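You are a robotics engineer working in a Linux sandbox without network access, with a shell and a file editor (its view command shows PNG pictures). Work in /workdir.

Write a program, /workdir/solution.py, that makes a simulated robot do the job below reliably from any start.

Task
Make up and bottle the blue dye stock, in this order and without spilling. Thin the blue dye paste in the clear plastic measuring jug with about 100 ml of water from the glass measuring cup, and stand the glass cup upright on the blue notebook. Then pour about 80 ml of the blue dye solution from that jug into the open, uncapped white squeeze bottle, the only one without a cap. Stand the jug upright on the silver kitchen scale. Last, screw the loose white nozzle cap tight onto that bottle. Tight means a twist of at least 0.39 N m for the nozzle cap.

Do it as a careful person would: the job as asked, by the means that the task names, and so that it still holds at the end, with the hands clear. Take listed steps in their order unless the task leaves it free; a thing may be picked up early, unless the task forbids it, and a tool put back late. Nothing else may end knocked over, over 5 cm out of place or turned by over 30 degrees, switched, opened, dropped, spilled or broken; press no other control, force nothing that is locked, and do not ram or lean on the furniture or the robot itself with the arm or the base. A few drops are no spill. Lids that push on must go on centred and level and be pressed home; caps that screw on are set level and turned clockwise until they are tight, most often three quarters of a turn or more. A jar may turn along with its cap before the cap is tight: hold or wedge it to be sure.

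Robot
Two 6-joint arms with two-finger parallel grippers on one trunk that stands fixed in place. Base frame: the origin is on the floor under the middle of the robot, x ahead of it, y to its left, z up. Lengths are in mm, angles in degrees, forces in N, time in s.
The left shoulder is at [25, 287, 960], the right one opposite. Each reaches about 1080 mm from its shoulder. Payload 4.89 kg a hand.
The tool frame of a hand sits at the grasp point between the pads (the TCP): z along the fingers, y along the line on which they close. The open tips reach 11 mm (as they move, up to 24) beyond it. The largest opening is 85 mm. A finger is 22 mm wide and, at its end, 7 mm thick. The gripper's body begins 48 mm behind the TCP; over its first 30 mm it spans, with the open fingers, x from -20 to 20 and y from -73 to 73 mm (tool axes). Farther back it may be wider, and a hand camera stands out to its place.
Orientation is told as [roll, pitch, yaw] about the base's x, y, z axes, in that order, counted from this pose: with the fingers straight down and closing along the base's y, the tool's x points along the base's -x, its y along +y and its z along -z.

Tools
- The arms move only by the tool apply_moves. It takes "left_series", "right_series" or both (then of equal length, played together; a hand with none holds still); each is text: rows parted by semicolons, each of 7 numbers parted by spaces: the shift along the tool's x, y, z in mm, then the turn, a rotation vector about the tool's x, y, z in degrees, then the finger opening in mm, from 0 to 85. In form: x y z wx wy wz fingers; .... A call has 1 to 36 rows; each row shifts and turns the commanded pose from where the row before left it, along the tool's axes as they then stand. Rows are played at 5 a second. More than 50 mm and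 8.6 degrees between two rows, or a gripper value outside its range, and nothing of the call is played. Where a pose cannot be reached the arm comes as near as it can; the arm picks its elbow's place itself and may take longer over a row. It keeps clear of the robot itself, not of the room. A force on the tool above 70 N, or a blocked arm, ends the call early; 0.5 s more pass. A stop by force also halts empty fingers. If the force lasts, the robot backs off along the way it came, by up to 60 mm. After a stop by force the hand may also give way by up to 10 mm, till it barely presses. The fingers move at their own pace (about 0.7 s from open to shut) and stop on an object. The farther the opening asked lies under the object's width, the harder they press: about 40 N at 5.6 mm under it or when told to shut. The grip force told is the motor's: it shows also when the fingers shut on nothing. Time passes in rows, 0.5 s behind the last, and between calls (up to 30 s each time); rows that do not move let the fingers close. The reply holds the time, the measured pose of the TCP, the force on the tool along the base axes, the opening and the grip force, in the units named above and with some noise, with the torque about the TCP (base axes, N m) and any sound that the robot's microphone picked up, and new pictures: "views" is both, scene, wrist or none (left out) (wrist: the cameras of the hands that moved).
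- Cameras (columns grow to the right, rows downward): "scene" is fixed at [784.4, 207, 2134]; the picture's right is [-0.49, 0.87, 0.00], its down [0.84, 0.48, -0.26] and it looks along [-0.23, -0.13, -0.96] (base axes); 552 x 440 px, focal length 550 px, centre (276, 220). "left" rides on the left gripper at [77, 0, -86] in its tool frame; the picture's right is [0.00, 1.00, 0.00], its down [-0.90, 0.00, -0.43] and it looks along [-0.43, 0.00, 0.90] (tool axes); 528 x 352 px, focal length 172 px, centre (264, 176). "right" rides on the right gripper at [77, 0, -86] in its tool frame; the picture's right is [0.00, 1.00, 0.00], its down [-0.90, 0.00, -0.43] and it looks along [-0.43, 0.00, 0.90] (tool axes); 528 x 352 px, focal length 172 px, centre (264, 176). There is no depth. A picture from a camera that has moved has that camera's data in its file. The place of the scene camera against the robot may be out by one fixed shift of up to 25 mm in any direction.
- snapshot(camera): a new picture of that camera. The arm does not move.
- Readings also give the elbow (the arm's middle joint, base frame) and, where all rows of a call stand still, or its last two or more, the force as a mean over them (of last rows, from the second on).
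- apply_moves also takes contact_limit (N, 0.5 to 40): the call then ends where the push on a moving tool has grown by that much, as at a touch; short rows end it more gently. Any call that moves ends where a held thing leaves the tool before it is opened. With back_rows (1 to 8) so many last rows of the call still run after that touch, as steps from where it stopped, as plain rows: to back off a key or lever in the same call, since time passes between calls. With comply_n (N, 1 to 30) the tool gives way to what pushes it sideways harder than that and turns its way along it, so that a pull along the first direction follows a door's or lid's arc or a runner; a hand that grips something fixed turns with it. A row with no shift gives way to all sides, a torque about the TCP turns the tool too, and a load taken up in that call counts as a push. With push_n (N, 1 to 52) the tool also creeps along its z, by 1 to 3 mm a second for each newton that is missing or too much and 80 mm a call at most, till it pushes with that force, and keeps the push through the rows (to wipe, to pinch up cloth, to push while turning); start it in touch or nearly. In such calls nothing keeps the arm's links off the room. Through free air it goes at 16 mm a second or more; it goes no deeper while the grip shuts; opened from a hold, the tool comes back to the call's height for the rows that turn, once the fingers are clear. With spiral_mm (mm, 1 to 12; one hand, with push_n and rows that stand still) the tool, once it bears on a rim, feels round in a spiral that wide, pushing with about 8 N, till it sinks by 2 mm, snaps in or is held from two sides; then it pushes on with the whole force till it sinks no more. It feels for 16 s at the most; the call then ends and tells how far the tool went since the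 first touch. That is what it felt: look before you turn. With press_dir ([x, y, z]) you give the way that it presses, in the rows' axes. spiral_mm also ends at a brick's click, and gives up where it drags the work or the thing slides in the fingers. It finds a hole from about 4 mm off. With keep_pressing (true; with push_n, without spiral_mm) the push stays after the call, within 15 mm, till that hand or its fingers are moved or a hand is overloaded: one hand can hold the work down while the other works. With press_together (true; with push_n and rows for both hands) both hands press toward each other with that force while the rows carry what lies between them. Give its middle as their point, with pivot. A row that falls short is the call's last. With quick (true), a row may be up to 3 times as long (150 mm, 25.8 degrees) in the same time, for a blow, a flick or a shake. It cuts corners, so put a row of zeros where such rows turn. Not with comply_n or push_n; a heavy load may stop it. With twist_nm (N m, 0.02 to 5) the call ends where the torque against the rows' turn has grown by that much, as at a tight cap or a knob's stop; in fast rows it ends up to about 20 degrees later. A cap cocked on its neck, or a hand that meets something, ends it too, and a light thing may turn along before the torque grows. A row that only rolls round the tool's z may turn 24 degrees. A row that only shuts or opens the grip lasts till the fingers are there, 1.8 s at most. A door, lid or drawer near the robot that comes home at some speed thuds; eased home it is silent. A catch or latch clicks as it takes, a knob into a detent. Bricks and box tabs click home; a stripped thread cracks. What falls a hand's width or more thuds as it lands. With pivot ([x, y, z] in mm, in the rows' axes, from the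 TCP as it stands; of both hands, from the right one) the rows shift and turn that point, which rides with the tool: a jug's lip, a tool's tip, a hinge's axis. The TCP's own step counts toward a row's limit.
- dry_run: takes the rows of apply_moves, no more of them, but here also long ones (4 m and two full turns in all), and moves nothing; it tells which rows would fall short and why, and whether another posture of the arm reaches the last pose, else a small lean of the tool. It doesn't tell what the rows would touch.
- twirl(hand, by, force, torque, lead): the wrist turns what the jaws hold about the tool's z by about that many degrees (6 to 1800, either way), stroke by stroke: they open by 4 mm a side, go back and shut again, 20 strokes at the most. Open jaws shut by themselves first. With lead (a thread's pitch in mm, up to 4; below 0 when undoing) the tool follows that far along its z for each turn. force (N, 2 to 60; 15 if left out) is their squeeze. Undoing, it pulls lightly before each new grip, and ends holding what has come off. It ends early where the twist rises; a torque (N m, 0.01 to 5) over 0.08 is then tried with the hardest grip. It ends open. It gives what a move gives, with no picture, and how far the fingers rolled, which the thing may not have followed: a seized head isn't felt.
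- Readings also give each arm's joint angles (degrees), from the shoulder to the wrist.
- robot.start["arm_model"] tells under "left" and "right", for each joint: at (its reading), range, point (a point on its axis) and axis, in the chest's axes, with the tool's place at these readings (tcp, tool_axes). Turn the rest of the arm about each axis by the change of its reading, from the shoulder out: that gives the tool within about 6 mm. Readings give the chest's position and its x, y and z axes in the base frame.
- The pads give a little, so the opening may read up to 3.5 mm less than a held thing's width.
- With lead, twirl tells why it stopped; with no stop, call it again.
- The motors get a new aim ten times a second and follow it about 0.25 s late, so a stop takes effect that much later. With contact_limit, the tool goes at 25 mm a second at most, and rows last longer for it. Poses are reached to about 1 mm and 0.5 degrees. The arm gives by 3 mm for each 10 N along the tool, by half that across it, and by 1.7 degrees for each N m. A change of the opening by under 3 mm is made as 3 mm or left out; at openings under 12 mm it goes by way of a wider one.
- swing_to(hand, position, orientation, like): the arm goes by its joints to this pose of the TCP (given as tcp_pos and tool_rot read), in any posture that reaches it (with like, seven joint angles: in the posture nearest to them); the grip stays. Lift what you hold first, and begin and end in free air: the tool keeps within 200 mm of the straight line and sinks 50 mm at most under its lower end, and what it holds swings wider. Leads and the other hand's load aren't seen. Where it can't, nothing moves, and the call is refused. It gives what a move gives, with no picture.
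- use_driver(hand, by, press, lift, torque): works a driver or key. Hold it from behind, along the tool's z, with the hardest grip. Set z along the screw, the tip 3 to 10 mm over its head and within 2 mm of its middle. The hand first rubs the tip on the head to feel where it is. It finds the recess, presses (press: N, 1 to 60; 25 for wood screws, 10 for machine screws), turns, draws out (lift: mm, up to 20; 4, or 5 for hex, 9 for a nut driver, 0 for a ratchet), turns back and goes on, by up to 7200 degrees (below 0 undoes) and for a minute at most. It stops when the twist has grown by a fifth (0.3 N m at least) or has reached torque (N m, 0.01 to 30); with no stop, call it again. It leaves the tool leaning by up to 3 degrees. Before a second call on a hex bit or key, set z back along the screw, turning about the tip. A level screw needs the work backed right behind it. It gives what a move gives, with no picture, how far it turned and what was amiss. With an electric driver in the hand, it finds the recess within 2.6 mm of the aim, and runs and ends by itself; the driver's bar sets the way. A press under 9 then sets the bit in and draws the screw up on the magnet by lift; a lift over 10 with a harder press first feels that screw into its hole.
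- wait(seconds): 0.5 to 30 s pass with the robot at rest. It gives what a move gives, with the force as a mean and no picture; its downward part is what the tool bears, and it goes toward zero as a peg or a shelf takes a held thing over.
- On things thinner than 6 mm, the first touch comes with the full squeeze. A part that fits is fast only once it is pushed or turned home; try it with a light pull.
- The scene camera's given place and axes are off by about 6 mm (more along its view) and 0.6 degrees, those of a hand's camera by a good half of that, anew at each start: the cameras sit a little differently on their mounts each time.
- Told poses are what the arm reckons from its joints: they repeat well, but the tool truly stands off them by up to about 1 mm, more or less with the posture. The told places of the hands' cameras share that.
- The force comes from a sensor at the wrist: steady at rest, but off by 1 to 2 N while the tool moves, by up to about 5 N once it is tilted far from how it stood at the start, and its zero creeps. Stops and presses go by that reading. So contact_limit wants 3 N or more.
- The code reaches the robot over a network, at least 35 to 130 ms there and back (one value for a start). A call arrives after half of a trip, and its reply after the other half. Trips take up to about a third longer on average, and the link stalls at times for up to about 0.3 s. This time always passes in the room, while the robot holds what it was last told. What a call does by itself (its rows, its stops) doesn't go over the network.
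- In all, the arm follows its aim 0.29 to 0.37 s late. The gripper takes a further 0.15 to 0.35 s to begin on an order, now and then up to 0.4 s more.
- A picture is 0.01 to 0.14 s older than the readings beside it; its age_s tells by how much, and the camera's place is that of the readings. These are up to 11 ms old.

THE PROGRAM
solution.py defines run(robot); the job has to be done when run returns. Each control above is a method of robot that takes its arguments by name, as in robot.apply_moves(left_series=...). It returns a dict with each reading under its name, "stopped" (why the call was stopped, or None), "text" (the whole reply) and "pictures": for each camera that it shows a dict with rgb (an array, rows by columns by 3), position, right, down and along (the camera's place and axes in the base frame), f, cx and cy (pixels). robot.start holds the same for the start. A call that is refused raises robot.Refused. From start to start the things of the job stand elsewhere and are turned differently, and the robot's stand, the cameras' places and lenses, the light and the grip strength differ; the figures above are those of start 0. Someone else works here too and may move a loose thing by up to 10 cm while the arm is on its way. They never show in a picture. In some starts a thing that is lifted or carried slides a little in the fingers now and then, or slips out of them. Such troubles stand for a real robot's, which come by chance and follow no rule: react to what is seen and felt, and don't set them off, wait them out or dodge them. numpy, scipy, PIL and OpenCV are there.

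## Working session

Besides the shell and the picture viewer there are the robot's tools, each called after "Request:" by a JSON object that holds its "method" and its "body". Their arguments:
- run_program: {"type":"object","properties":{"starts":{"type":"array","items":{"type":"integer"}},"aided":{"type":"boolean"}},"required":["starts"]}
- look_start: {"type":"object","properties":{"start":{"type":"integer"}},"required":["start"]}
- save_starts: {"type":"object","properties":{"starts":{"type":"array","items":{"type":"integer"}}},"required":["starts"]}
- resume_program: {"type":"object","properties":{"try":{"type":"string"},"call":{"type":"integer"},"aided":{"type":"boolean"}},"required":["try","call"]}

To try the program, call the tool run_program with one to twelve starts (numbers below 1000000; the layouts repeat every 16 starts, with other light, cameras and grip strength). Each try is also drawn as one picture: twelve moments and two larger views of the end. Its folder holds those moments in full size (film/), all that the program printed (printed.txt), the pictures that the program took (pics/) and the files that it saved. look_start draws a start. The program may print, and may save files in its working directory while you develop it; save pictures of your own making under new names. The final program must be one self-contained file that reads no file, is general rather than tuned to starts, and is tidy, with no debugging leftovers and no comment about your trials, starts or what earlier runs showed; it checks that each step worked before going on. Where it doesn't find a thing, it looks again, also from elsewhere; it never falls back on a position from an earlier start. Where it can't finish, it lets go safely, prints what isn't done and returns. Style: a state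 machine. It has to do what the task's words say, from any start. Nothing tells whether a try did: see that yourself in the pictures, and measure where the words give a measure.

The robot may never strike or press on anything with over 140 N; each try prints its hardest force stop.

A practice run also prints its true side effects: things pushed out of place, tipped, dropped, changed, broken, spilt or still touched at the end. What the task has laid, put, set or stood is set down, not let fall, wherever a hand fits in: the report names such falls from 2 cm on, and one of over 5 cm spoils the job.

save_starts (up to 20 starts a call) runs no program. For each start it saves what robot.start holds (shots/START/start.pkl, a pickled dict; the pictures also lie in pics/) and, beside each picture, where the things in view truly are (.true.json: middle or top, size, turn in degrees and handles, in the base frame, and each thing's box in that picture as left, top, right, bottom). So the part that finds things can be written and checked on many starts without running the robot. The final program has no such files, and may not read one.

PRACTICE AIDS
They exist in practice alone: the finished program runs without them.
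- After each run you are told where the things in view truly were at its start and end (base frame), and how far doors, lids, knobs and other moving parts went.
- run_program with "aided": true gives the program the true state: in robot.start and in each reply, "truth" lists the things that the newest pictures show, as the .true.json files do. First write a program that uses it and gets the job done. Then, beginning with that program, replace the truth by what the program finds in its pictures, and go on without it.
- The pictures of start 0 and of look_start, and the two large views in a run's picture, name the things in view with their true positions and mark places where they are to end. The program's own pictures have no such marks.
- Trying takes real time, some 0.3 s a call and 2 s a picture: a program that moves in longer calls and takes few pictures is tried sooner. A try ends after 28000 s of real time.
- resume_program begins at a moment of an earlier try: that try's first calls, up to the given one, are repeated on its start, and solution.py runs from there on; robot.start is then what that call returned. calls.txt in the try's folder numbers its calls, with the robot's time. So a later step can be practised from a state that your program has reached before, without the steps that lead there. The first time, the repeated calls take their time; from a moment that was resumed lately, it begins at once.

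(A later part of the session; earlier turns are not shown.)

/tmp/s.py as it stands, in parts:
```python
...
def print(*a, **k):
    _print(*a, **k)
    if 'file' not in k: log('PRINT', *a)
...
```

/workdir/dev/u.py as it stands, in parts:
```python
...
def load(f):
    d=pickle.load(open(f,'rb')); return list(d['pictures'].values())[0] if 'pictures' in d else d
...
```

Request:
{"method": "run_program", "body": {"starts": [2000,2001,2002,2003,2004,2005,2006,2007,2008,2009,2010,2011]}}

```text
start 2000: the program ran to its end; ended at 708 s after 272 calls; force stops 0; side effects: none; picture: runs/033_start2000/film.png
truly, at the start (base frame, mm): glass measuring cup middle [675.0, 285.0, 943.0], turned -177.0 degrees; plastic measuring jug middle [565.0, -61.0, 956.0], turned -149.0 degrees; notebook middle [606.0, 467.0, 906.0], turned 51.0 degrees; squeeze bottle middle [718.0, 93.0, 981.0], turned -86.0 degrees; kitchen scale pan top [648.0, -360.0, 918.0], turned -90.0 degrees; ringed tablespoon measure middle [598.0, -6.0, 905.0], turned 166.0 degrees
truly, at the end (base frame, mm): glass measuring cup middle [597.0, 462.0, 956.0], turned 31.0 degrees; plastic measuring jug middle [558.0, -82.0, 956.0], turned 133.0 degrees; notebook middle [606.0, 467.0, 906.0], turned 51.0 degrees; squeeze bottle middle [718.0, 93.0, 981.0], turned -86.0 degrees; kitchen scale pan top [648.0, -360.0, 918.0], turned -90.0 degrees; kitchen scale tare button middle [544.0, -415.0, 919.0], slid to -0.0 (shut 0.0, open 2.0); kitchen scale middle [630.0, -360.0, 909.0], turned -90.0 degrees; blue-handled spoon middle [562.0, 155.0, 906.0], turned 73.0 degrees
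truly, parts that move: upper box flap turns from -30 (shut) to 168 (open) degrees: 0 at the start, 0 to 0 on the way, 0 at the end; near side box flap turns from -178 (shut) to 20 (open) degrees: 0 at the start, 0 to 0 on the way, 0 at the end; kitchen scale tare button slides from 0 (shut) to 2 (open) mm: -0 at the start, -0 to -0 on the way, -0 at the end; dial turns from 0 (shut) to 355 (open) degrees: 0 at the start, 0 to 0 on the way, 0 at the end; spoon ring turns from -40 (shut) to 40 (open) degrees: -0 at the start, -0.3 to -0 on the way, -0.3 at the end; eighth-teaspoon measure turns from -70 (shut) to 70 (open) degrees: -0 at the start, -0 to -0 on the way, 0 at the end; propping box flap turns from -200 (shut) to 0 (open) degrees: 0 at the start, 0 to 0 on the way, 0 at the end; far side box flap turns from -20 (shut) to 185 (open) degrees: -0 at the start, -0 to -0 on the way, -0 at the end
pour: the bottle is not found
fetch: the jug is not where it was seen
pour: no way to look at the bottle
pour: no way to look at the bottle
pour: no way to look at the bottle
pour: no way to look at the bottle
pour: no way to look at the bottle
pour: no way to look at the bottle
pour: no way to look at the bottle
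pour: no way to look at the bottle
pour: no way to look at the bottle
pour: no way to look at the bottle
not done: pour the dye into the bottle; stand the jug on the scale; screw the cap tight onto the bottle

start 2001: the program ran to its end; ended at 494 s after 229 calls; force stops 0; side effects: none; picture: runs/033_start2001/film.png
truly, at the start (base frame, mm): glass measuring cup middle [695.0, 223.0, 943.0], turned 52.0 degrees; plastic measuring jug middle [565.0, -111.0, 956.0], turned -149.0 degrees; notebook middle [624.0, 473.0, 906.0], turned 87.0 degrees; squeeze bottle middle [707.0, 78.0, 981.0], turned -23.0 degrees; kitchen scale pan top [648.0, -410.0, 918.0], turned -90.0 degrees; ringed tablespoon measure middle [598.0, -56.0, 905.0], turned 166.0 degrees
truly, at the end (base frame, mm): glass measuring cup middle [620.0, 463.0, 956.0], turned 74.0 degrees; plastic measuring jug middle [665.0, -413.0, 974.0], turned 166.0 degrees; notebook middle [624.0, 473.0, 906.0], turned 87.0 degrees; squeeze bottle middle [706.0, 79.0, 981.0], turned -22.0 degrees; kitchen scale pan top [648.0, -410.0, 918.0], turned -90.0 degrees; kitchen scale tare button middle [544.0, -465.0, 919.0], slid to -0.0 (shut 0.0, open 2.0); kitchen scale middle [630.0, -410.0, 909.0], turned -90.0 degrees
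truly, parts that move: upper box flap turns from -30 (shut) to 168 (open) degrees: 0 at the start, 0 to 0 on the way, 0 at the end; far side box flap turns from -20 (shut) to 185 (open) degrees: -0 at the start, -0 to -0 on the way, -0 at the end; near side box flap turns from -178 (shut) to 20 (open) degrees: 0 at the start, 0 to 0 on the way, 0 at the end; kitchen scale tare button slides from 0 (shut) to 2 (open) mm: -0 at the start, -0 to -0 on the way, -0 at the end; spoon ring turns from -40 (shut) to 40 (open) degrees: -0 at the start, -0.1 to -0 on the way, -0.1 at the end; eighth-teaspoon measure turns from -70 (shut) to 70 (open) degrees: -0 at the start, -0 to -0 on the way, -0 at the end; propping box flap turns from -200 (shut) to 0 (open) degrees: 0 at the start, 0 to 0 on the way, 0 at the end; dial turns from 0 (shut) to 355 (open) degrees: 0 at the start, 0 to 0 on the way, 0 at the end
done

start 2002: the program ran to its end; ended at 522 s after 246 calls; force stops 0; side effects: none; picture: runs/033_start2002/film.png
truly, at the start (base frame, mm): glass measuring cup middle [661.0, 261.0, 943.0], turned 89.0 degrees; plastic measuring jug middle [565.0, -111.0, 956.0], turned -149.0 degrees; notebook middle [630.0, 430.0, 906.0], turned -90.0 degrees; squeeze bottle middle [740.0, 165.0, 981.0], turned -88.0 degrees; kitchen scale pan top [648.0, -410.0, 918.0], turned -90.0 degrees; ringed tablespoon measure middle [598.0, -56.0, 905.0], turned 166.0 degrees
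truly, at the end (base frame, mm): glass measuring cup middle [628.0, 417.0, 956.0], turned 76.0 degrees; plastic measuring jug middle [657.0, -425.0, 974.0], turned 105.0 degrees; notebook middle [630.0, 430.0, 906.0], turned -90.0 degrees; squeeze bottle middle [740.0, 165.0, 981.0], turned -88.0 degrees; kitchen scale pan top [648.0, -410.0, 918.0], turned -90.0 degrees; kitchen scale tare button middle [544.0, -465.0, 919.0], slid to -0.0 (shut 0.0, open 2.0); kitchen scale middle [630.0, -410.0, 909.0], turned -90.0 degrees
truly, parts that move: upper box flap turns from -30 (shut) to 168 (open) degrees: 0 at the start, 0 to 0 on the way, 0 at the end; near side box flap turns from -178 (shut) to 20 (open) degrees: 0 at the start, 0 to 0 on the way, 0 at the end; kitchen scale tare button slides from 0 (shut) to 2 (open) mm: -0 at the start, -0 to -0 on the way, -0 at the end; spoon ring turns from -40 (shut) to 40 (open) degrees: -0 at the start, -0.1 to -0 on the way, -0.1 at the end; eighth-teaspoon measure turns from -70 (shut) to 70 (open) degrees: -0 at the start, -0 to -0 on the way, -0 at the end; propping box flap turns from -200 (shut) to 0 (open) degrees: 0 at the start, 0 to 0 on the way, 0 at the end; far side box flap turns from -20 (shut) to 185 (open) degrees: -0 at the start, -0 to -0 on the way, -0 at the end; dial turns from 0 (shut) to 355 (open) degrees: 0 at the start, 0 to 0 on the way, 0 at the end
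done

start 2003: the program ran to its end; ended at 540 s after 242 calls; force stops 0; side effects: none; picture: runs/033_start2003/film.png
truly, at the start (base frame, mm): glass measuring cup middle [781.0, 150.0, 943.0], turned 99.0 degrees; plastic measuring jug middle [665.0, -161.0, 956.0], turned -149.0 degrees; notebook middle [696.0, 361.0, 906.0], turned 0.0 degrees; squeeze bottle middle [668.0, 205.0, 981.0], turned -137.0 degrees; kitchen scale pan top [748.0, -460.0, 918.0], turned -90.0 degrees
truly, at the end (base frame, mm): glass measuring cup middle [691.0, 365.0, 956.0], turned -30.0 degrees; plastic measuring jug middle [752.0, -472.0, 974.0], turned 104.0 degrees; notebook middle [696.0, 361.0, 906.0], turned 0.0 degrees; squeeze bottle middle [668.0, 205.0, 981.0], turned -137.0 degrees; nozzle cap middle [668.0, 205.0, 1068.0], turned 165.0 degrees; kitchen scale tare button middle [644.0, -515.0, 919.0], slid to -0.0 (shut 0.0, open 2.0)
truly, parts that move: upper box flap turns from -30 (shut) to 168 (open) degrees: 0 at the start, 0 to 0 on the way, 0 at the end; far side box flap turns from -20 (shut) to 185 (open) degrees: -0 at the start, -0 to -0 on the way, -0 at the end; kitchen scale tare button slides from 0 (shut) to 2 (open) mm: -0 at the start, -0 to -0 on the way, -0 at the end; eighth-teaspoon measure turns from -70 (shut) to 70 (open) degrees: -0 at the start, -0 to -0 on the way, -0 at the end; near side box flap turns from -178 (shut) to 20 (open) degrees: 0 at the start, 0 to 0 on the way, 0 at the end; spoon ring turns from -40 (shut) to 40 (open) degrees: -0 at the start, -0.1 to -0 on the way, -0.1 at the end; propping box flap turns from -200 (shut) to 0 (open) degrees: 0 at the start, 0 to 0 on the way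, 0 at the end; dial turns from 0 (shut) to 355 (open) degrees: 0 at the start, 0 to 0 on the way, 0 at the end
done

start 2004: the program ran to its end; ended at 559 s after 256 calls; force stops 0; side effects: none; picture: runs/033_start2004/film.png
truly, at the start (base frame, mm): glass measuring cup middle [698.0, 277.0, 943.0], turned 104.0 degrees; plastic measuring jug middle [615.0, -111.0, 956.0], turned -149.0 degrees; notebook middle [680.0, 430.0, 906.0], turned -90.0 degrees; squeeze bottle middle [749.0, 115.0, 981.0], turned -25.0 degrees; kitchen scale pan top [698.0, -410.0, 918.0], turned -90.0 degrees; ringed tablespoon measure middle [648.0, -56.0, 905.0], turned 166.0 degrees
truly, at the end (base frame, mm): glass measuring cup middle [675.0, 416.0, 956.0], turned 75.0 degrees; plastic measuring jug middle [704.0, -425.0, 974.0], turned 105.0 degrees; notebook middle [680.0, 430.0, 906.0], turned -90.0 degrees; squeeze bottle middle [750.0, 115.0, 981.0], turned -25.0 degrees; kitchen scale pan top [698.0, -410.0, 918.0], turned -90.0 degrees; kitchen scale tare button middle [594.0, -465.0, 919.0], slid to -0.0 (shut 0.0, open 2.0); kitchen scale middle [680.0, -410.0, 909.0], turned -90.0 degrees
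truly, parts that move: upper box flap turns from -30 (shut) to 168 (open) degrees: 0 at the start, 0 to 0 on the way, 0 at the end; near side box flap turns from -178 (shut) to 20 (open) degrees: 0 at the start, 0 to 0 on the way, 0 at the end; kitchen scale tare button slides from 0 (shut) to 2 (open) mm: -0 at the start, -0 to -0 on the way, -0 at the end; eighth-teaspoon measure turns from -70 (shut) to 70 (open) degrees: -0 at the start, -0 to -0 on the way, -0 at the end; spoon ring turns from -40 (shut) to 40 (open) degrees: -0 at the start, -0.1 to -0 on the way, -0.1 at the end; propping box flap turns from -200 (shut) to 0 (open) degrees: 0 at the start, 0 to 0 on the way, 0 at the end; far side box flap turns from -20 (shut) to 185 (open) degrees: -0 at the start, -0 to -0 on the way, -0 at the end; dial turns from 0 (shut) to 355 (open) degrees: 0 at the start, 0 to 0 on the way, 0 at the end
done

start 2005: the program ran to its end; ended at 532 s after 243 calls; force stops 0; side effects: none; picture: runs/033_start2005/film.png
truly, at the start (base frame, mm): glass measuring cup middle [646.0, 287.0, 943.0], turned 27.0 degrees; plastic measuring jug middle [565.0, -111.0, 956.0], turned -149.0 degrees; notebook middle [643.0, 477.0, 906.0], turned -88.0 degrees; squeeze bottle middle [727.0, 131.0, 981.0], turned 72.0 degrees; kitchen scale pan top [648.0, -410.0, 918.0], turned -90.0 degrees; ringed tablespoon measure middle [598.0, -56.0, 905.0], turned 166.0 degrees; blue-handled spoon middle [562.0, 105.0, 906.0], turned 73.0 degrees
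truly, at the end (base frame, mm): glass measuring cup middle [645.0, 463.0, 956.0], turned 77.0 degrees; plastic measuring jug middle [652.0, -427.0, 974.0], turned 105.0 degrees; notebook middle [643.0, 477.0, 906.0], turned -88.0 degrees; squeeze bottle middle [727.0, 129.0, 981.0], turned 75.0 degrees; kitchen scale pan top [648.0, -410.0, 918.0], turned -90.0 degrees; kitchen scale tare button middle [544.0, -465.0, 919.0], slid to -0.0 (shut 0.0, open 2.0); kitchen scale middle [630.0, -410.0, 909.0], turned -90.0 degrees
truly, parts that move: upper box flap turns from -30 (shut) to 168 (open) degrees: 0 at the start, 0 to 0 on the way, 0 at the end; far side box flap turns from -20 (shut) to 185 (open) degrees: -0 at the start, -0 to -0 on the way, -0 at the end; near side box flap turns from -178 (shut) to 20 (open) degrees: 0 at the start, 0 to 0 on the way, 0 at the end; kitchen scale tare button slides from 0 (shut) to 2 (open) mm: -0 at the start, -0 to -0 on the way, -0 at the end; spoon ring turns from -40 (shut) to 40 (open) degrees: -0 at the start, -0.1 to -0 on the way, -0.1 at the end; eighth-teaspoon measure turns from -70 (shut) to 70 (open) degrees: -0 at the start, -0 to -0 on the way, -0 at the end; propping box flap turns from -200 (shut) to 0 (open) degrees: 0 at the start, 0 to 0 on the way, 0 at the end; dial turns from 0 (shut) to 355 (open) degrees: 0 at the start, 0 to 0 on the way, 0 at the end
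done

start 2006: the program ran to its end; ended at 581 s after 259 calls; force stops 0; side effects: none; picture: runs/033_start2006/film.png
truly, at the start (base frame, mm): glass measuring cup middle [781.0, 231.0, 943.0], turned -11.0 degrees; plastic measuring jug middle [665.0, -61.0, 956.0], turned -149.0 degrees; notebook middle [726.0, 422.0, 906.0], turned 60.0 degrees; squeeze bottle middle [790.0, 142.0, 981.0], turned 85.0 degrees; kitchen scale pan top [748.0, -360.0, 918.0], turned -90.0 degrees
truly, at the end (base frame, mm): glass measuring cup middle [731.0, 416.0, 956.0], turned 102.0 degrees; plastic measuring jug middle [757.0, -374.0, 974.0], turned 120.0 degrees; notebook middle [726.0, 422.0, 906.0], turned 60.0 degrees; squeeze bottle middle [786.0, 140.0, 981.0], turned 75.0 degrees; kitchen scale pan top [748.0, -360.0, 918.0], turned -90.0 degrees; kitchen scale tare button middle [644.0, -415.0, 919.0], slid to -0.0 (shut 0.0, open 2.0)
truly, parts that move: upper box flap turns from -30 (shut) to 168 (open) degrees: 0 at the start, 0 to 0 on the way, 0 at the end; near side box flap turns from -178 (shut) to 20 (open) degrees: 0 at the start, 0 to 0 on the way, 0 at the end; eighth-teaspoon measure turns from -70 (shut) to 70 (open) degrees: -0 at the start, -0 to -0 on the way, -0 at the end; kitchen scale tare button slides from 0 (shut) to 2 (open) mm: -0 at the start, -0 to -0 on the way, -0 at the end; spoon ring turns from -40 (shut) to 40 (open) degrees: -0 at the start, -0.1 to -0 on the way, -0.1 at the end; far side box flap turns from -20 (shut) to 185 (open) degrees: -0 at the start, -0 to -0 on the way, -0 at the end; propping box flap turns from -200 (shut) to 0 (open) degrees: 0 at the start, 0 to 0 on the way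, 0 at the end; dial turns from 0 (shut) to 355 (open) degrees: 0 at the start, 0 to 0 on the way, 0 at the end
done

start 2007: the program ran to its end; ended at 528 s after 235 calls; force stops 0; side effects: none; picture: runs/033_start2007/film.png
truly, at the start (base frame, mm): glass measuring cup middle [741.0, 159.0, 943.0], turned -112.0 degrees; plastic measuring jug middle [615.0, -161.0, 956.0], turned -149.0 degrees; notebook middle [680.0, 380.0, 906.0], turned -90.0 degrees; squeeze bottle middle [721.0, 25.0, 981.0], turned 7.0 degrees; kitchen scale pan top [698.0, -460.0, 918.0], turned -90.0 degrees; blue-handled spoon middle [612.0, 55.0, 906.0], turned 73.0 degrees
truly, at the end (base frame, mm): glass measuring cup middle [679.0, 367.0, 956.0], turned 74.0 degrees; plastic measuring jug middle [713.0, -447.0, 974.0], turned -146.0 degrees; notebook middle [680.0, 380.0, 906.0], turned -90.0 degrees; squeeze bottle middle [722.0, 24.0, 981.0], turned 4.0 degrees; kitchen scale pan top [698.0, -460.0, 918.0], turned -90.0 degrees; kitchen scale tare button middle [594.0, -515.0, 919.0], slid to -0.0 (shut 0.0, open 2.0); kitchen scale middle [680.0, -460.0, 909.0], turned -90.0 degrees
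truly, parts that move: upper box flap turns from -30 (shut) to 168 (open) degrees: 0 at the start, 0 to 0 on the way, 0 at the end; far side box flap turns from -20 (shut) to 185 (open) degrees: -0 at the start, -0 to -0 on the way, -0 at the end; near side box flap turns from -178 (shut) to 20 (open) degrees: 0 at the start, 0 to 0 on the way, 0 at the end; kitchen scale tare button slides from 0 (shut) to 2 (open) mm: -0 at the start, -0 to -0 on the way, -0 at the end; eighth-teaspoon measure turns from -70 (shut) to 70 (open) degrees: -0 at the start, -0 to -0 on the way, -0 at the end; propping box flap turns from -200 (shut) to 0 (open) degrees: 0 at the start, 0 to 0 on the way, 0 at the end; spoon ring turns from -40 (shut) to 40 (open) degrees: -0.1 at the start, -0.1 to -0.1 on the way, -0.1 at the end; dial turns from 0 (shut) to 355 (open) degrees: 0 at the start, 0 to 0 on the way, 0 at the end
done

start 2008: the program ran to its end; ended at 560 s after 239 calls; force stops 0; side effects: none; picture: runs/033_start2008/film.png
truly, at the start (base frame, mm): glass measuring cup middle [746.0, 281.0, 943.0], turned 158.0 degrees; plastic measuring jug middle [615.0, -111.0, 956.0], turned -149.0 degrees; notebook middle [633.0, 467.0, 906.0], turned -175.0 degrees; squeeze bottle middle [755.0, 26.0, 981.0], turned -165.0 degrees; kitchen scale pan top [698.0, -410.0, 918.0], turned -90.0 degrees; blue-handled spoon middle [612.0, 105.0, 906.0], turned 73.0 degrees
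truly, at the end (base frame, mm): glass measuring cup middle [625.0, 469.0, 956.0], turned 152.0 degrees; plastic measuring jug middle [710.0, -417.0, 974.0], turned 150.0 degrees; notebook middle [633.0, 467.0, 906.0], turned -175.0 degrees; squeeze bottle middle [753.0, 23.0, 981.0], turned -175.0 degrees; kitchen scale pan top [698.0, -410.0, 918.0], turned -90.0 degrees; kitchen scale tare button middle [594.0, -465.0, 919.0], slid to -0.0 (shut 0.0, open 2.0); kitchen scale middle [680.0, -410.0, 909.0], turned -90.0 degrees
truly, parts that move: upper box flap turns from -30 (shut) to 168 (open) degrees: 0 at the start, 0 to 0 on the way, 0 at the end; kitchen scale tare button slides from 0 (shut) to 2 (open) mm: -0 at the start, -0 to -0 on the way, -0 at the end; eighth-teaspoon measure turns from -70 (shut) to 70 (open) degrees: -0 at the start, -0 to -0 on the way, -0 at the end; spoon ring turns from -40 (shut) to 40 (open) degrees: -0 at the start, -0.1 to -0 on the way, -0.1 at the end; near side box flap turns from -178 (shut) to 20 (open) degrees: 0 at the start, 0 to 0 on the way, 0 at the end; dial turns from 0 (shut) to 355 (open) degrees: 0 at the start, 0 to 0 on the way, 0 at the end
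done

start 2009: the program ran to its end; ended at 512 s after 241 calls; force stops 0; side effects: none; picture: runs/033_start2009/film.png
truly, at the start (base frame, mm): glass measuring cup middle [744.0, 262.0, 943.0], turned -50.0 degrees; plastic measuring jug middle [615.0, -111.0, 956.0], turned -149.0 degrees; notebook middle [621.0, 465.0, 906.0], turned 173.0 degrees; squeeze bottle middle [742.0, 96.0, 981.0], turned -158.0 degrees; kitchen scale pan top [698.0, -410.0, 918.0], turned -90.0 degrees; ringed tablespoon measure middle [648.0, -56.0, 905.0], turned 166.0 degrees; blue-handled spoon middle [612.0, 105.0, 906.0], turned 73.0 degrees
truly, at the end (base frame, mm): glass measuring cup middle [613.0, 455.0, 956.0], turned 46.0 degrees; plastic measuring jug middle [714.0, -419.0, 974.0], turned 149.0 degrees; notebook middle [621.0, 465.0, 906.0], turned 173.0 degrees; squeeze bottle middle [741.0, 95.0, 981.0], turned -165.0 degrees; kitchen scale pan top [698.0, -410.0, 918.0], turned -90.0 degrees; kitchen scale tare button middle [594.0, -465.0, 919.0], slid to -0.0 (shut 0.0, open 2.0); kitchen scale middle [680.0, -410.0, 909.0], turned -90.0 degrees
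truly, parts that move: upper box flap turns from -30 (shut) to 168 (open) degrees: 0 at the start, 0 to 0 on the way, 0 at the end; kitchen scale tare button slides from 0 (shut) to 2 (open) mm: -0 at the start, -0 to -0 on the way, -0 at the end; eighth-teaspoon measure turns from -70 (shut) to 70 (open) degrees: -0 at the start, -0 to -0 on the way, -0 at the end; spoon ring turns from -40 (shut) to 40 (open) degrees: -0 at the start, -0.1 to -0 on the way, -0.1 at the end; near side box flap turns from -178 (shut) to 20 (open) degrees: 0 at the start, 0 to 0 on the way, 0 at the end; far side box flap turns from -20 (shut) to 185 (open) degrees: -0 at the start, -0 to -0 on the way, -0 at the end; dial turns from 0 (shut) to 355 (open) degrees: 0 at the start, 0 to 0 on the way, 0 at the end
done

start 2010: the program ran to its end; ended at 575 s after 260 calls; force stops 0; side effects: none; picture: runs/033_start2010/film.png
truly, at the start (base frame, mm): glass measuring cup middle [654.0, 324.0, 943.0], turned -18.0 degrees; plastic measuring jug middle [565.0, -61.0, 956.0], turned -149.0 degrees; notebook middle [588.0, 584.0, 906.0], turned -177.0 degrees; squeeze bottle middle [720.0, 86.0, 981.0], turned -109.0 degrees; kitchen scale pan top [648.0, -360.0, 918.0], turned -90.0 degrees; ringed tablespoon measure middle [598.0, -6.0, 905.0], turned 166.0 degrees
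truly, at the end (base frame, mm): glass measuring cup middle [583.0, 572.0, 956.0], turned 75.0 degrees; plastic measuring jug middle [661.0, -368.0, 974.0], turned 151.0 degrees; notebook middle [588.0, 584.0, 906.0], turned -177.0 degrees; squeeze bottle middle [719.0, 85.0, 981.0], turned -106.0 degrees; kitchen scale pan top [648.0, -360.0, 918.0], turned -90.0 degrees; kitchen scale tare button middle [544.0, -415.0, 919.0], slid to -0.0 (shut 0.0, open 2.0); kitchen scale middle [630.0, -360.0, 909.0], turned -90.0 degrees; blue-handled spoon middle [562.0, 155.0, 906.0], turned 73.0 degrees
truly, parts that move: upper box flap turns from -30 (shut) to 168 (open) degrees: 0 at the start, 0 to 0 on the way, 0 at the end; near side box flap turns from -178 (shut) to 20 (open) degrees: 0 at the start, 0 to 0 on the way, 0 at the end; kitchen scale tare button slides from 0 (shut) to 2 (open) mm: -0 at the start, -0 to -0 on the way, -0 at the end; dial turns from 0 (shut) to 355 (open) degrees: 0 at the start, 0 to 0 on the way, 0 at the end; eighth-teaspoon measure turns from -70 (shut) to 70 (open) degrees: -0 at the start, -0 to 0.2 on the way, 0.2 at the end; spoon ring turns from -40 (shut) to 40 (open) degrees: -0 at the start, -1.5 to -0 on the way, -1.5 at the end; far side box flap turns from -20 (shut) to 185 (open) degrees: -0 at the start, -0 to -0 on the way, -0 at the end; propping box flap turns from -200 (shut) to 0 (open) degrees: 0 at the start, 0 to 0 on the way, 0 at the end
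fetch: the jug slipped out of the right hand
fetch: the jug is not where it was seen
done

start 2011: the program ran to its end; ended at 523 s after 239 calls; force stops 0; side effects: none; picture: runs/033_start2011/film.png
truly, at the start (base frame, mm): glass measuring cup middle [735.0, 181.0, 943.0], turned -71.0 degrees; plastic measuring jug middle [615.0, -111.0, 956.0], turned -149.0 degrees; notebook middle [637.0, 492.0, 906.0], turned 179.0 degrees; squeeze bottle middle [762.0, 67.0, 981.0], turned -15.0 degrees; kitchen scale pan top [698.0, -410.0, 918.0], turned -90.0 degrees
truly, at the end (base frame, mm): glass measuring cup middle [627.0, 483.0, 956.0], turned 46.0 degrees; plastic measuring jug middle [713.0, -421.0, 974.0], turned 152.0 degrees; notebook middle [637.0, 492.0, 906.0], turned 179.0 degrees; squeeze bottle middle [760.0, 66.0, 981.0], turned -15.0 degrees; kitchen scale pan top [698.0, -410.0, 918.0], turned -90.0 degrees; kitchen scale tare button middle [594.0, -465.0, 919.0], slid to -0.0 (shut 0.0, open 2.0); kitchen scale middle [680.0, -410.0, 909.0], turned -90.0 degrees
truly, parts that move: upper box flap turns from -30 (shut) to 168 (open) degrees: 0 at the start, 0 to 0 on the way, 0 at the end; kitchen scale tare button slides from 0 (shut) to 2 (open) mm: -0 at the start, -0 to -0 on the way, -0 at the end; spoon ring turns from -40 (shut) to 40 (open) degrees: -0 at the start, -0.1 to -0 on the way, -0.1 at the end; eighth-teaspoon measure turns from -70 (shut) to 70 (open) degrees: -0 at the start, -0 to -0 on the way, -0 at the end; near side box flap turns from -178 (shut) to 20 (open) degrees: 0 at the start, 0 to 0 on the way, 0 at the end; far side box flap turns from -20 (shut) to 185 (open) degrees: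 -0 at the start, -0 to -0 on the way, -0 at the end; propping box flap turns from -200 (shut) to 0 (open) degrees: 0 at the start, 0 to 0 on the way, 0 at the end; dial turns from 0 (shut) to 355 (open) degrees: 0 at the start, 0 to 0 on the way, 0 at the end
done
```

```bash
cd /workdir && ls runs/033_start2000 runs/033_start2000/pics | head -40; ls runs/033_start2000/pics | wc -l; cat dev/t3.py; cat dev/logger.py; head -30 runs/033_start2000/calls.txt
```

```text
runs/033_start2000:
calls.txt
film
film.png
pics
printed.txt
solution.py

runs/033_start2000/pics:
000_left.json
000_left.png
000_right.json
000_right.png
000_scene.json
000_scene.png
002_left.json
002_left.png
005_left.json
005_left.png
007_left.json
007_left.png
011_right.json
011_right.png
014_right.json
014_right.png
016_right.json
016_right.png
021_left.json
021_left.png
024_left.json
024_left.png
031_left.json
031_left.png
034_right.json
034_right.png
038_right.json
038_right.png
039_right.json
039_right.png
040_left.json
192
import sys; sys.path.insert(0,'/workdir/dev')
from d import *
R=sys.argv[1]; name=sys.argv[2]
ims=[]
for n in eval(sys.argv[3]):
    d=rec(files(R+f'/{n:03d}*')[0]); p=d['pic']
    B=d['things'][name]
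    s,T=sightings([p],LOOKS[name],grid(B[:3,3],(110,110),LOOKS[name].step),2,B)[0]
    print(n,'eye',p.eye,'belief',B[:3,3],round(yaw_of(B)),'found',T[:3,3],round(yaw_of(T)),'%.2f'%s)
    im=np.ascontiguousarray(d['shot']['rgb'][:,:,::-1]).copy()
    for P,c in ((B,(0,0,255)),(T,(0,255,0))):
        for u,v in p.project(place(P,LOOKS[name].curves[0 if name!='cup' else 1].points)): cv2.circle(im,(int(u),int(v)),1,c,-1)
    ims.append(label(im[:,40:490],str(n)))
tile(ims,min(3,len(ims)))


# ---- dev overlay: logging
import pickle, sys, time, traceback
_LOG = open('log.txt', 'w')
def log(*a):
    print(*[np.round(x, 1) if isinstance(x, (np.ndarray, float)) else x for x in a], file=_LOG, flush=True)
class _Truth:
    NAMES = {'glass measuring cup': 'cup', 'plastic measuring jug': 'jug', 'notebook': 'notebook', 'kitchen scale pan': 'scale'}
    def __init__(s): s.seen = {}; s.fresh = set()
    def update(s, things, clock):
        s.fresh = set()
        for t in things:
            n = s.NAMES.get(t['name'])
            if t['name'] in ('squeeze bottle', 'nozzle cap'):
                n = 'bottle' if t['name'] == 'squeeze bottle' else 'cap'
                if 'jug' not in s.seen: continue
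                if not hasattr(s, 'off'): s.off = np.array(s.seen['jug']['centre'][:2]) - (565, -61)
                if min(norm(t['centre'][:2] - s.off - p) for p in ((902, -31), (917, 86), (907, 269), (964, 171), (978, 62))) < 12 or t['centre'][0] - s.off[0] > 930: continue
            if n and n not in s.fresh:
                s.seen[n] = t; s.fresh.add(n)
    def pose(s, n):
        t = s.seen[n]
        if n == 'scale': return standing(*t['top'][:2], t['yaw'] + 90)
        d = {'cup': 12.2, 'jug': 17.5}.get(n, 0) * heading(t['yaw'])
        return standing(t['centre'][0] + d[0], t['centre'][1] + d[1], t['yaw'], t['foot_top_z'][0])
TRUTH = _Truth()
_call, _picture, _init, _plan = Cell.call, Cell.picture, Cell.__init__, Arm.plan
_N = Counter()
def _state():
    f = sys._getframe(); names = []
    while f.f_code.co_name != 'run': names.append(f.f_code.co_name); f = f.f_back
    return [n for n in names if not n.startswith('_') and n not in ('picture', 'call')][::-1]
def _init2(self, robot):
    _init(self, robot); TRUTH.update(robot.start.get('truth', []), 0)
_LAST = {}
def _watch(self):
    held = {a.load.name: a for a in self.arms.values() if a.load}
    for n in TRUTH.fresh:
        t = TRUTH.seen[n]
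        if n in held:
            a = held[n]; h = a.held_pose
            c = place(h, {'cup': (-12.2, 0, 43), 'jug': (-17.5, 0, 56), 'cap': (0, 0, 17), 'bottle': (0, 0, 81)}[n])
            v = np.r_[(t['centre'] - c) @ h[:3, :3], t['tilt'] - tilt_of(h)]; k = n + ' held'
            if norm(v - _LAST.get(k, 0)) > 2.5:
                log('  HELD call', _N['call'], n, 'err', v, 'tilt', tilt_of(h), 'z', h[2, 3], 'w', a.opening, 'F', a.reading('wrist_force'), list(a.reading('wrist_torque'))); _LAST[k] = v
            _LAST.pop(n, None)
        else:
            v = np.r_[t.get('centre', t.get('top')), t.get('tilt', 0)]; _LAST.pop(n + ' held', None)
            if n in _LAST and norm(v - _LAST[n]) > 2.5: log('  MOVED call', _N['call'], '/'.join(_state()), n, _LAST[n], '->', v, t['yaw'])
            if n not in _LAST or norm(v - _LAST[n]) > 2.5: _LAST[n] = v
def _call2(self, method, **kw):
    r = _call(self, method, **kw); _N['call'] += 1
    if 'truth' in r and r.get('pictures'): TRUTH.update(r['truth'], 0); _watch(self)
    st = _state()
    st = st or ['?']
    if st[0] != _N['state']: _N['state'] = st[0]; log('==', st[0], 'call', _N['call'], 't', self.readings['clock'], 'cpu', time.process_time())
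    sound = [l for l in r['text'].split('\n') if 'sound' in l.lower()]
    if r['stopped'] or sound or 'out of reach' in r['text']: log('  call', _N['call'], '/'.join(st), (r['stopped'] or '')[:110], sound, [l for l in r['text'].split('\n') if 'out of reach' in l], *[self.arms[h].pose[:3, 3] for h in HANDS])
    if method == 'twirl': log('  twirl', r.get('fingers rolled'), r.get('strokes'), *[self.arms[h].pose[:3, 3] for h in HANDS])
    if 'grip' in st and max(self.readings[h + '_finger_force'] for h in HANDS) > 5: log('  grip', *[(self.readings[h + '_grip_width'], self.readings[h + '_finger_force']) for h in HANDS])
    return r
def _picture2(self, arm):
    p = _picture(self, arm); _N['pic'] += 1; cam = arm.hand
    shot = dict(self.readings['pictures'][cam]); name = f"{_N['pic']:03d}_{cam}_{'-'.join(_state())}"
    rec = dict(shot=shot, pose=p.pose, cam=cam, truth={k: dict(v) for k, v in TRUTH.seen.items()}, fresh=set(TRUTH.fresh), all=self.readings.get('truth'),
               things=dict(self.things), tools={h: a.pose for h, a in self.arms.items()}, openings={h: a.opening for h, a in self.arms.items()},
               loads={h: a.load and (a.load.name, a.load.grasp) for h, a in self.arms.items()}, clock=self.readings['clock'], call=_N['call'])
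    pickle.dump(rec, open(name + '.pkl', 'wb'))
    return p
def _plan2(self, goal, *a, **kw):
    t = time.process_time(); r = _plan(self, goal, *a, **kw); t = time.process_time() - t
    if r is None or t > 2: log('  plan', self.hand, goal[:3, 3], 'none' if r is None else len(r), 'cpu', t)
    return r
Cell.call, Cell.picture, Cell.__init__, Arm.plan = _call2, _picture2, _init2, _plan2
_run = run
def run(robot):
    try: _run(robot)
    except Exception: log(traceback.format_exc()); print('CRASH')
    log('end cpu', time.process_time(), 'calls', _N['call'], 'pics', _N['pic'])

_account, _take, _print, _stand = Pour.account, Job.take, print, Job.set_down
def _account2(self, seen, tilt):
    r = _account(self, seen, tilt); log('  pour', self.target, 'tilt', float(tilt), 'seen', float(seen - self.outset[0] + self.outset[1]), 'poured', float(self.poured), 'stock', float(self.left)); return r
_begin = Pour.begin
def _begin2(self, seen):
    _begin(self, seen); log('  base', float(seen))
Pour.begin = _begin2
def _take2(self, arm, load):
    log('  take', arm.hand, load.name, [i for i, (c, l) in enumerate(LOADS[load.name]) if l is load]); _take(self, arm, load)
def _stand2(self, arm, centre):
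    _stand(self, arm, centre)
    if 'jug' in self.things and apart(self.things['jug'], self.things['scale']) < 60:
        self.cell.call('wait', seconds=1); r = self.cell.call('snapshot', camera='scene'); pickle.dump(dict(shot=r['pictures']['scene'], scale=self.things['scale']), open('scale.pkl', 'wb'))
def print(*a, **k):
    _print(*a, **k)
    if 'file' not in k: log('PRINT', *a)
Pour.account, Job.take, Job.set_down = _account2, _take2, _stand2

_search, _sightings, _slipped, _choose = Cell.search, sightings, slipped, Job.choose
_S = []
def sightings(*a, **k):
    _S[:] = _sightings(*a, **k); return list(_S)
def _search2(self, name, pictures, spots, belief=None):
    r = _search(self, name, pictures, spots, belief); err = ''
    if r is not None and name in TRUTH.seen:
        T = TRUTH.pose(name); err = np.r_[(r - T)[:2, 3], wrap(yaw_of(r) - yaw_of(T)) * bool(LOOKS[name].yaws)]
    log('  see', _N['pic'], '/'.join(_state()[:-1]), name, 'NONE' if r is None else '', ' '.join('%.2f' % s for s, p in _S), 'err', err, '' if name in TRUTH.fresh else 'stale')
    return r
def slipped(picture, name, tool, grasp):
    g, s = _slipped(picture, name, tool, grasp)
    if g is not grasp or s < 0.4 or name == 'cap': log('  gauge', _N['pic'], name, '%.2f' % s, step_between(grasp, g))
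    return g, s
def _dump(job, tag):
    c = job.cell
    S = dict(steps=len(job.steps), pours=[(p.base, p.stock, p.poured) for p in (job.water, job.dye)], turner=job.turner and job.turner.hand, v=2, truth=TRUTH.seen,
             cell={k: getattr(c, k) for k in ('things', 'origins', 'capped', 'mounts')}, arms={h: (a.order, a.spread, a.load and tuple(a.load)) for h, a in c.arms.items()})
    pickle.dump(S, open(f"state_{_N['call']:03d}_{tag}.pk", 'wb'))
def _restore(job, path):
    S = pickle.load(open(path, 'rb')); c = job.cell; job.steps = job.steps[len(job.steps) - max(1, S['steps'] - ('v' not in S)):]; TRUTH.seen.update(S['truth']); TRUTH.__dict__.pop('off', 0)
    TRUTH.off = np.array(S['cell']['origins'].get('jug', S['cell']['things'].get('jug'))[:2, 3]) - (550, -70)
    for p, v in zip((job.water, job.dye), S['pours']): p.base, p.stock, p.poured = v
    for k, v in S['cell'].items(): setattr(c, k, v)
    for h, (o, s, l) in S['arms'].items(): a = c.arms[h]; a.order, a.spread, a.load = o, s, l and Load(*l); c.finger_views[h] = [None] * 8
    job.things = c.things; job.turner = S['turner'] and c.arms[S['turner']]; _N['call'] = int(path.split('state_')[1][:3]); c.call('wait', seconds=0.5)
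def choose(self):
    r = _choose(self); _dump(self, r.__name__); return r
Cell.search, Job.choose = _search2, choose
1 3.4 s apply_moves
2 3.5 s snapshot
3 7.9 s apply_moves
4 8.0 s snapshot
5 12.3 s apply_moves
6 12.4 s snapshot
7 16.4 s apply_moves
8 19.7 s apply_moves
9 19.9 s snapshot
10 24.1 s apply_moves
11 24.2 s snapshot
12 28.3 s apply_moves
13 28.4 s snapshot
14 32.5 s apply_moves
15 64.5 s apply_moves
16 64.5 s snapshot
17 71.5 s apply_moves
18 71.7 s snapshot
19 73.9 s apply_moves
20 75.1 s apply_moves
21 78.6 s apply_moves
22 80.3 s apply_moves
23 83.5 s apply_moves
24 83.6 s snapshot
25 87.6 s apply_moves
26 87.7 s snapshot
27 92.9 s apply_moves
28 95.5 s apply_moves
29 95.6 s snapshot
30 96.4 s snapshot
```

View /workdir/runs/033_start2000/film.png

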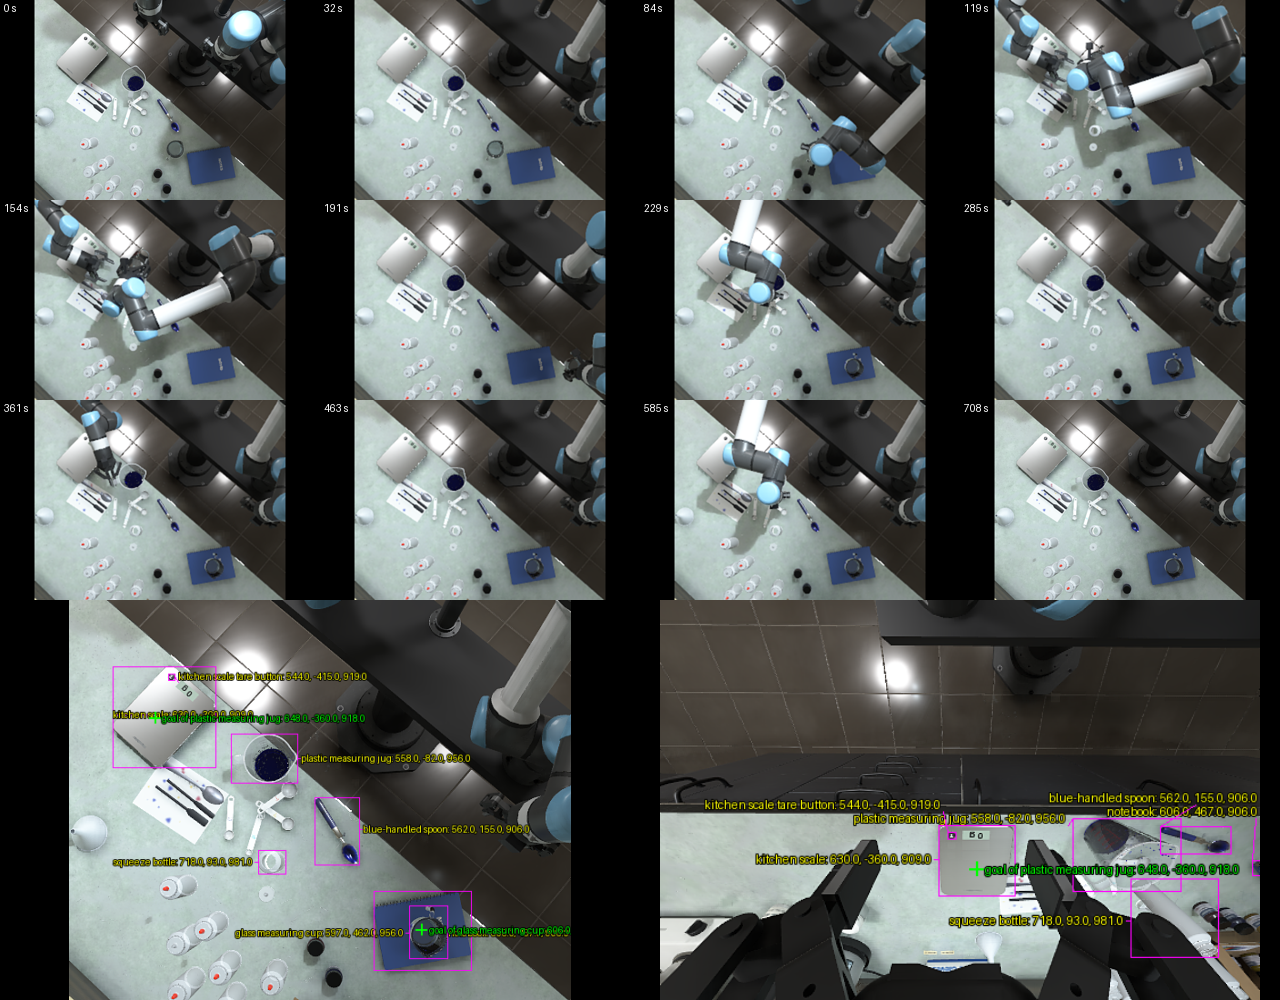

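```bash
cd /workdir && python3 - <<'E'
import json,glob,numpy as np
for f in sorted(glob.glob('runs/033_start2000/pics/*.json')):
    d=json.load(open(f)); print(f.split('/')[-1], np.round(d['position']), np.round(d['along'],2))
E
cat dev/d.py
```

```text
000_left.json [ 273.  168. 1429.] [ 0.43 -0.   -0.9 ]
000_right.json [ 297. -101. 1358.] [ 0.43 -0.   -0.9 ]
000_scene.json [ 646.  181. 2157.] [-0.08 -0.07 -0.99]
002_left.json [ 592.  421. 1355.] [ 0.33 -0.01 -0.94]
005_left.json [ 700.  464. 1338.] [ 0.   -0.3  -0.95]
007_left.json [ 656.  120. 1311.] [ 0.49  0.   -0.87]
011_right.json [ 592. -420. 1353.] [ 0.34 -0.   -0.94]
014_right.json [ 700. -464. 1335.] [-0.    0.3  -0.95]
016_right.json [ 658. -120. 1310.] [ 0.49 -0.   -0.87]
021_left.json [ 662.  283. 1152.] [ 0.37 -0.22 -0.91]
024_left.json [ 732.  314. 1100.] [-0.39 -0.17 -0.9 ]
031_left.json [ 730.  316. 1110.] [-0.4  -0.17 -0.9 ]
034_right.json [ 551.  -70. 1143.] [ 0.37  0.21 -0.9 ]
038_right.json [ 609. -229. 1085.] [-0.2   0.53 -0.82]
039_right.json [ 609. -229. 1085.] [-0.2   0.53 -0.82]
040_left.json [ 730.  316. 1110.] [-0.4  -0.17 -0.9 ]
046_left.json [ 451. -138. 1220.] [ 0.01  0.17 -0.99]
047_right.json [ 609. -229. 1085.] [-0.2   0.53 -0.82]
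048_right.json [ 609. -229. 1085.] [-0.2   0.53 -0.82]
050_left.json [ 457. -136. 1196.] [-0.06  0.15 -0.99]
054_right.json [ 609. -229. 1085.] [-0.2   0.53 -0.82]
055_left.json [ 471. -131. 1189.] [-0.19  0.1  -0.98]
059_right.json [ 609. -229. 1085.] [-0.2   0.53 -0.82]
060_left.json [ 486. -126. 1186.] [-0.32  0.06 -0.95]
063_right.json [ 609. -229. 1085.] [-0.2   0.53 -0.82]
064_left.json [ 497. -121. 1183.] [-0.4   0.02 -0.92]
068_right.json [ 609. -229. 1085.] [-0.2   0.53 -0.82]
070_right.json [ 609. -229. 1085.] [-0.2   0.53 -0.82]
071_left.json [ 507. -117. 1179.] [-0.48 -0.   -0.88]
075_right.json [ 609. -229. 1085.] [-0.2   0.53 -0.82]
076_left.json [ 517. -112. 1177.] [-0.54 -0.03 -0.84]
080_right.json [ 609. -229. 1085.] [-0.2   0.53 -0.82]
081_left.json [ 523. -111. 1174.] [-0.59 -0.03 -0.81]
084_right.json [ 609. -229. 1085.] [-0.2   0.53 -0.82]
085_left.json [ 528. -110. 1173.] [-0.61 -0.04 -0.79]
089_right.json [ 609. -229. 1085.] [-0.2   0.53 -0.82]
090_left.json [ 529. -109. 1171.] [-0.63 -0.04 -0.78]
093_right.json [ 609. -229. 1085.] [-0.2   0.53 -0.82]
098_left.json [ 456. -136. 1176.] [-0.04  0.16 -0.99]
099_left.json [ 456. -136. 1176.] [-0.04  0.16 -0.99]
105_left.json [ 464.  515. 1149.] [ 0.15  0.35 -0.93]
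106_left.json [ 464.  515. 1149.] [ 0.15  0.35 -0.93]
109_left.json [ 563.  414. 1094.] [ 0.23  0.29 -0.93]
111_left.json [ 563.  414. 1071.] [ 0.23  0.29 -0.93]
118_left.json [ 606.  471. 1131.] [ 0.22  0.37 -0.9 ]
122_right.json [ 551.  -70. 1142.] [ 0.37  0.22 -0.9 ]
125_right.json [ 556.  -65. 1140.] [ 0.26  0.15 -0.95]
131_right.json [ 552.  -68. 1162.] [ 0.26  0.15 -0.95]
133_left.json [ 718.   93. 1191.] [ 0.21  0.38 -0.9 ]
136_left.json [ 717.   95. 1343.] [-0.21  0.37 -0.91]
138_right.json [ 552.  -68. 1162.] [ 0.26  0.15 -0.95]
140_right.json [ 552.  -69. 1163.] [ 0.25  0.15 -0.96]
143_right.json [ 552.  -69. 1131.] [ 0.25  0.15 -0.95]
146_right.json [ 551.  -69. 1108.] [ 0.26  0.15 -0.95]
155_left.json [ 484.  520. 1318.] [ 0.43 -0.   -0.91]
157_left.json [ 724.  274. 1299.] [ 0.31 -0.3  -0.9 ]
159_left.json [ 577.  141. 1340.] [ 0.09 -0.01 -1.  ]
163_right.json [ 483. -520. 1316.] [ 0.43 -0.   -0.9 ]
165_right.json [ 724. -273. 1296.] [ 0.3  0.3 -0.9]
167_right.json [ 578. -140. 1337.] [ 0.1  0.  -1. ]
171_right.json [ 549.  -71. 1140.] [ 0.37  0.21 -0.9 ]
176_right.json [ 684. -141. 1081.] [-0.36  0.71 -0.61]
182_right.json [ 550.  -69. 1142.] [ 0.22  0.37 -0.9 ]
188_right.json [ 671. -114. 1106.] [-0.3   0.57 -0.77]
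192_right.json [ 651.  -79. 1154.] [-0.3   0.57 -0.77]
193_right.json [ 651.  -79. 1154.] [-0.3   0.57 -0.77]
196_right.json [ 590. -162. 1155.] [ 0.35  0.52 -0.78]
200_right.json [ 590. -162. 1124.] [ 0.36  0.53 -0.77]
202_right.json [ 590. -162. 1101.] [ 0.35  0.53 -0.78]
211_right.json [ 550.  -69. 1143.] [ 0.21  0.38 -0.9 ]
215_right.json [ 569. -197. 1106.] [ 0.35  0.53 -0.77]
220_right.json [ 590. -163. 1155.] [ 0.35  0.53 -0.77]
221_right.json [ 590. -163. 1155.] [ 0.35  0.53 -0.77]
224_right.json [ 563. -170. 1154.] [ 0.48  0.42 -0.77]
227_right.json [ 610. -149. 1153.] [ 0.2   0.61 -0.77]
231_right.json [ 629. -131. 1153.] [ 0.04  0.64 -0.77]
234_right.json [ 629. -130. 1121.] [ 0.04  0.64 -0.77]
236_right.json [ 629. -130. 1099.] [ 0.04  0.64 -0.77]
245_right.json [ 549.  -71. 1142.] [ 0.22  0.37 -0.9 ]
250_right.json [ 625. -172. 1106.] [ 0.06  0.63 -0.77]
255_right.json [ 627. -132. 1154.] [ 0.06  0.64 -0.77]
256_right.json [ 627. -132. 1154.] [ 0.06  0.64 -0.77]
259_right.json [ 646.  -56. 1155.] [-0.41  0.47 -0.78]
263_right.json [ 638.  -31. 1156.] [-0.52  0.35 -0.78]
265_right.json [ 639.  -30. 1155.] [-0.52  0.35 -0.78]
269_right.json [ 638.  -31. 1123.] [-0.52  0.35 -0.78]
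271_right.json [ 639.  -32. 1100.] [-0.52  0.35 -0.78]
280_right.json [ 547.  -70. 1142.] [ 0.22  0.37 -0.9 ]
286_right.json [ 673.  -47. 1106.] [-0.54  0.34 -0.77]
290_right.json [ 638.  -26. 1154.] [-0.54  0.34 -0.77]
291_right.json [ 638.  -26. 1154.] [-0.54  0.34 -0.77]
295_right.json [ 641. -104. 1154.] [-0.14  0.63 -0.77]
298_right.json [ 538. -170. 1154.] [ 0.57  0.29 -0.77]
302_right.json [ 563. -168. 1154.] [ 0.48  0.43 -0.76]
305_right.json [ 564. -169. 1122.] [ 0.47  0.43 -0.77]
307_right.json [ 563. -168. 1100.] [ 0.49  0.42 -0.76]
import sys, pickle, glob, os
import numpy as np
np.set_printoptions(precision=1,suppress=True,linewidth=190)
exec(compile(''.join(open('/workdir/src/'+f).read() for f in ('a_core.py','b_vision.py')),'sol','exec'))
MOUNTS=pickle.load(open('/workdir/dev/mounts.pkl','rb')) if os.path.exists('/workdir/dev/mounts.pkl') else {}
def rec(f):
    d=pickle.load(open(f,'rb')); d['pic']=Picture(d['shot'],d['tools'][d['cam']]@MOUNTS[f.split('/')[-2],d['cam']] if (f.split('/')[-2],d['cam']) in MOUNTS else d['pose']); d['pic'].rgb=np.float32(d['shot']['rgb']); d['run']=f.split('/')[-2]; d['tag']=f.split('/')[-2].replace('_start',':')[1:]+':'+f.split('/')[-1][:3]; return d
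def true(d,n):
    t=d['truth'][n]
    if n=='scale': return standing(*t['top'][:2],t['yaw']+90)
    o={'cup':12.2,'jug':17.5}.get(n,0)*heading(t['yaw'])
    return standing(t['centre'][0]+o[0],t['centre'][1]+o[1],t['yaw'],t['foot_top_z'][0])
def flat(p,o,ex,ey,xr,yr,res,img=None):
    xs=np.arange(xr[0],xr[1],res); ys=np.arange(yr[1],yr[0],-res)
    uv=p.project(vec(*o)+xs[None,:,None]*vec(*ex)+ys[:,None,None]*vec(*ey)).astype(np.float32)
    return cv2.remap(np.ascontiguousarray(p.rgb[:,:,::-1]) if img is None else img,uv[...,0],uv[...,1],cv2.INTER_CUBIC).clip(0,255).astype(np.uint8)
def upright(p,o,xr,yr,res,img=None):
    v=o-p.eye; a=math.degrees(math.atan2(v[1],v[0])); return flat(p,o,heading(a-90),(0,0,1),xr,yr,res,img)
def label(im,t):
    im=np.ascontiguousarray(im if im.ndim==3 else np.dstack([im]*3)); cv2.putText(im,t,(2,11),0,0.38,(0,255,255),1); return im
def tile(ims,cols,out='/workdir/dev/a.png'):
    H=max(i.shape[0] for i in ims);W=max(i.shape[1] for i in ims)
    ims=[cv2.copyMakeBorder(i,0,H-i.shape[0],0,W-i.shape[1],0) for i in ims]
    while len(ims)%cols: ims.append(np.zeros_like(ims[0]))
    cv2.imwrite(out,np.vstack([np.hstack(ims[i:i+cols]) for i in range(0,len(ims),cols)]))
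def files(pat): return sorted(f for p in pat.split() for f in glob.glob('/workdir/runs/'+p))
_W={}
def world(run):
    """start poses of all things in a run (aided runs)"""
    if run not in _W:
        F=sorted(glob.glob(f'/workdir/runs/{run}/[0-9]*.pkl')); W={}
        for f in F:
            d=pickle.load(open(f,'rb'))
            for n in d['truth']:
                if n not in W: W[n]=true(d,n)
            if len(W)==6: break
        for n in W: W[n][2,3]=COUNTER
        _W[run]=W
    return _W[run]
def truth_of(d,n,f=''):
    T=world(d['run'])[n] if 'overview' in f or n not in d['truth'] else true(d,n)
    if n=='notebook': T[2,3]=COUNTER
    return T
```

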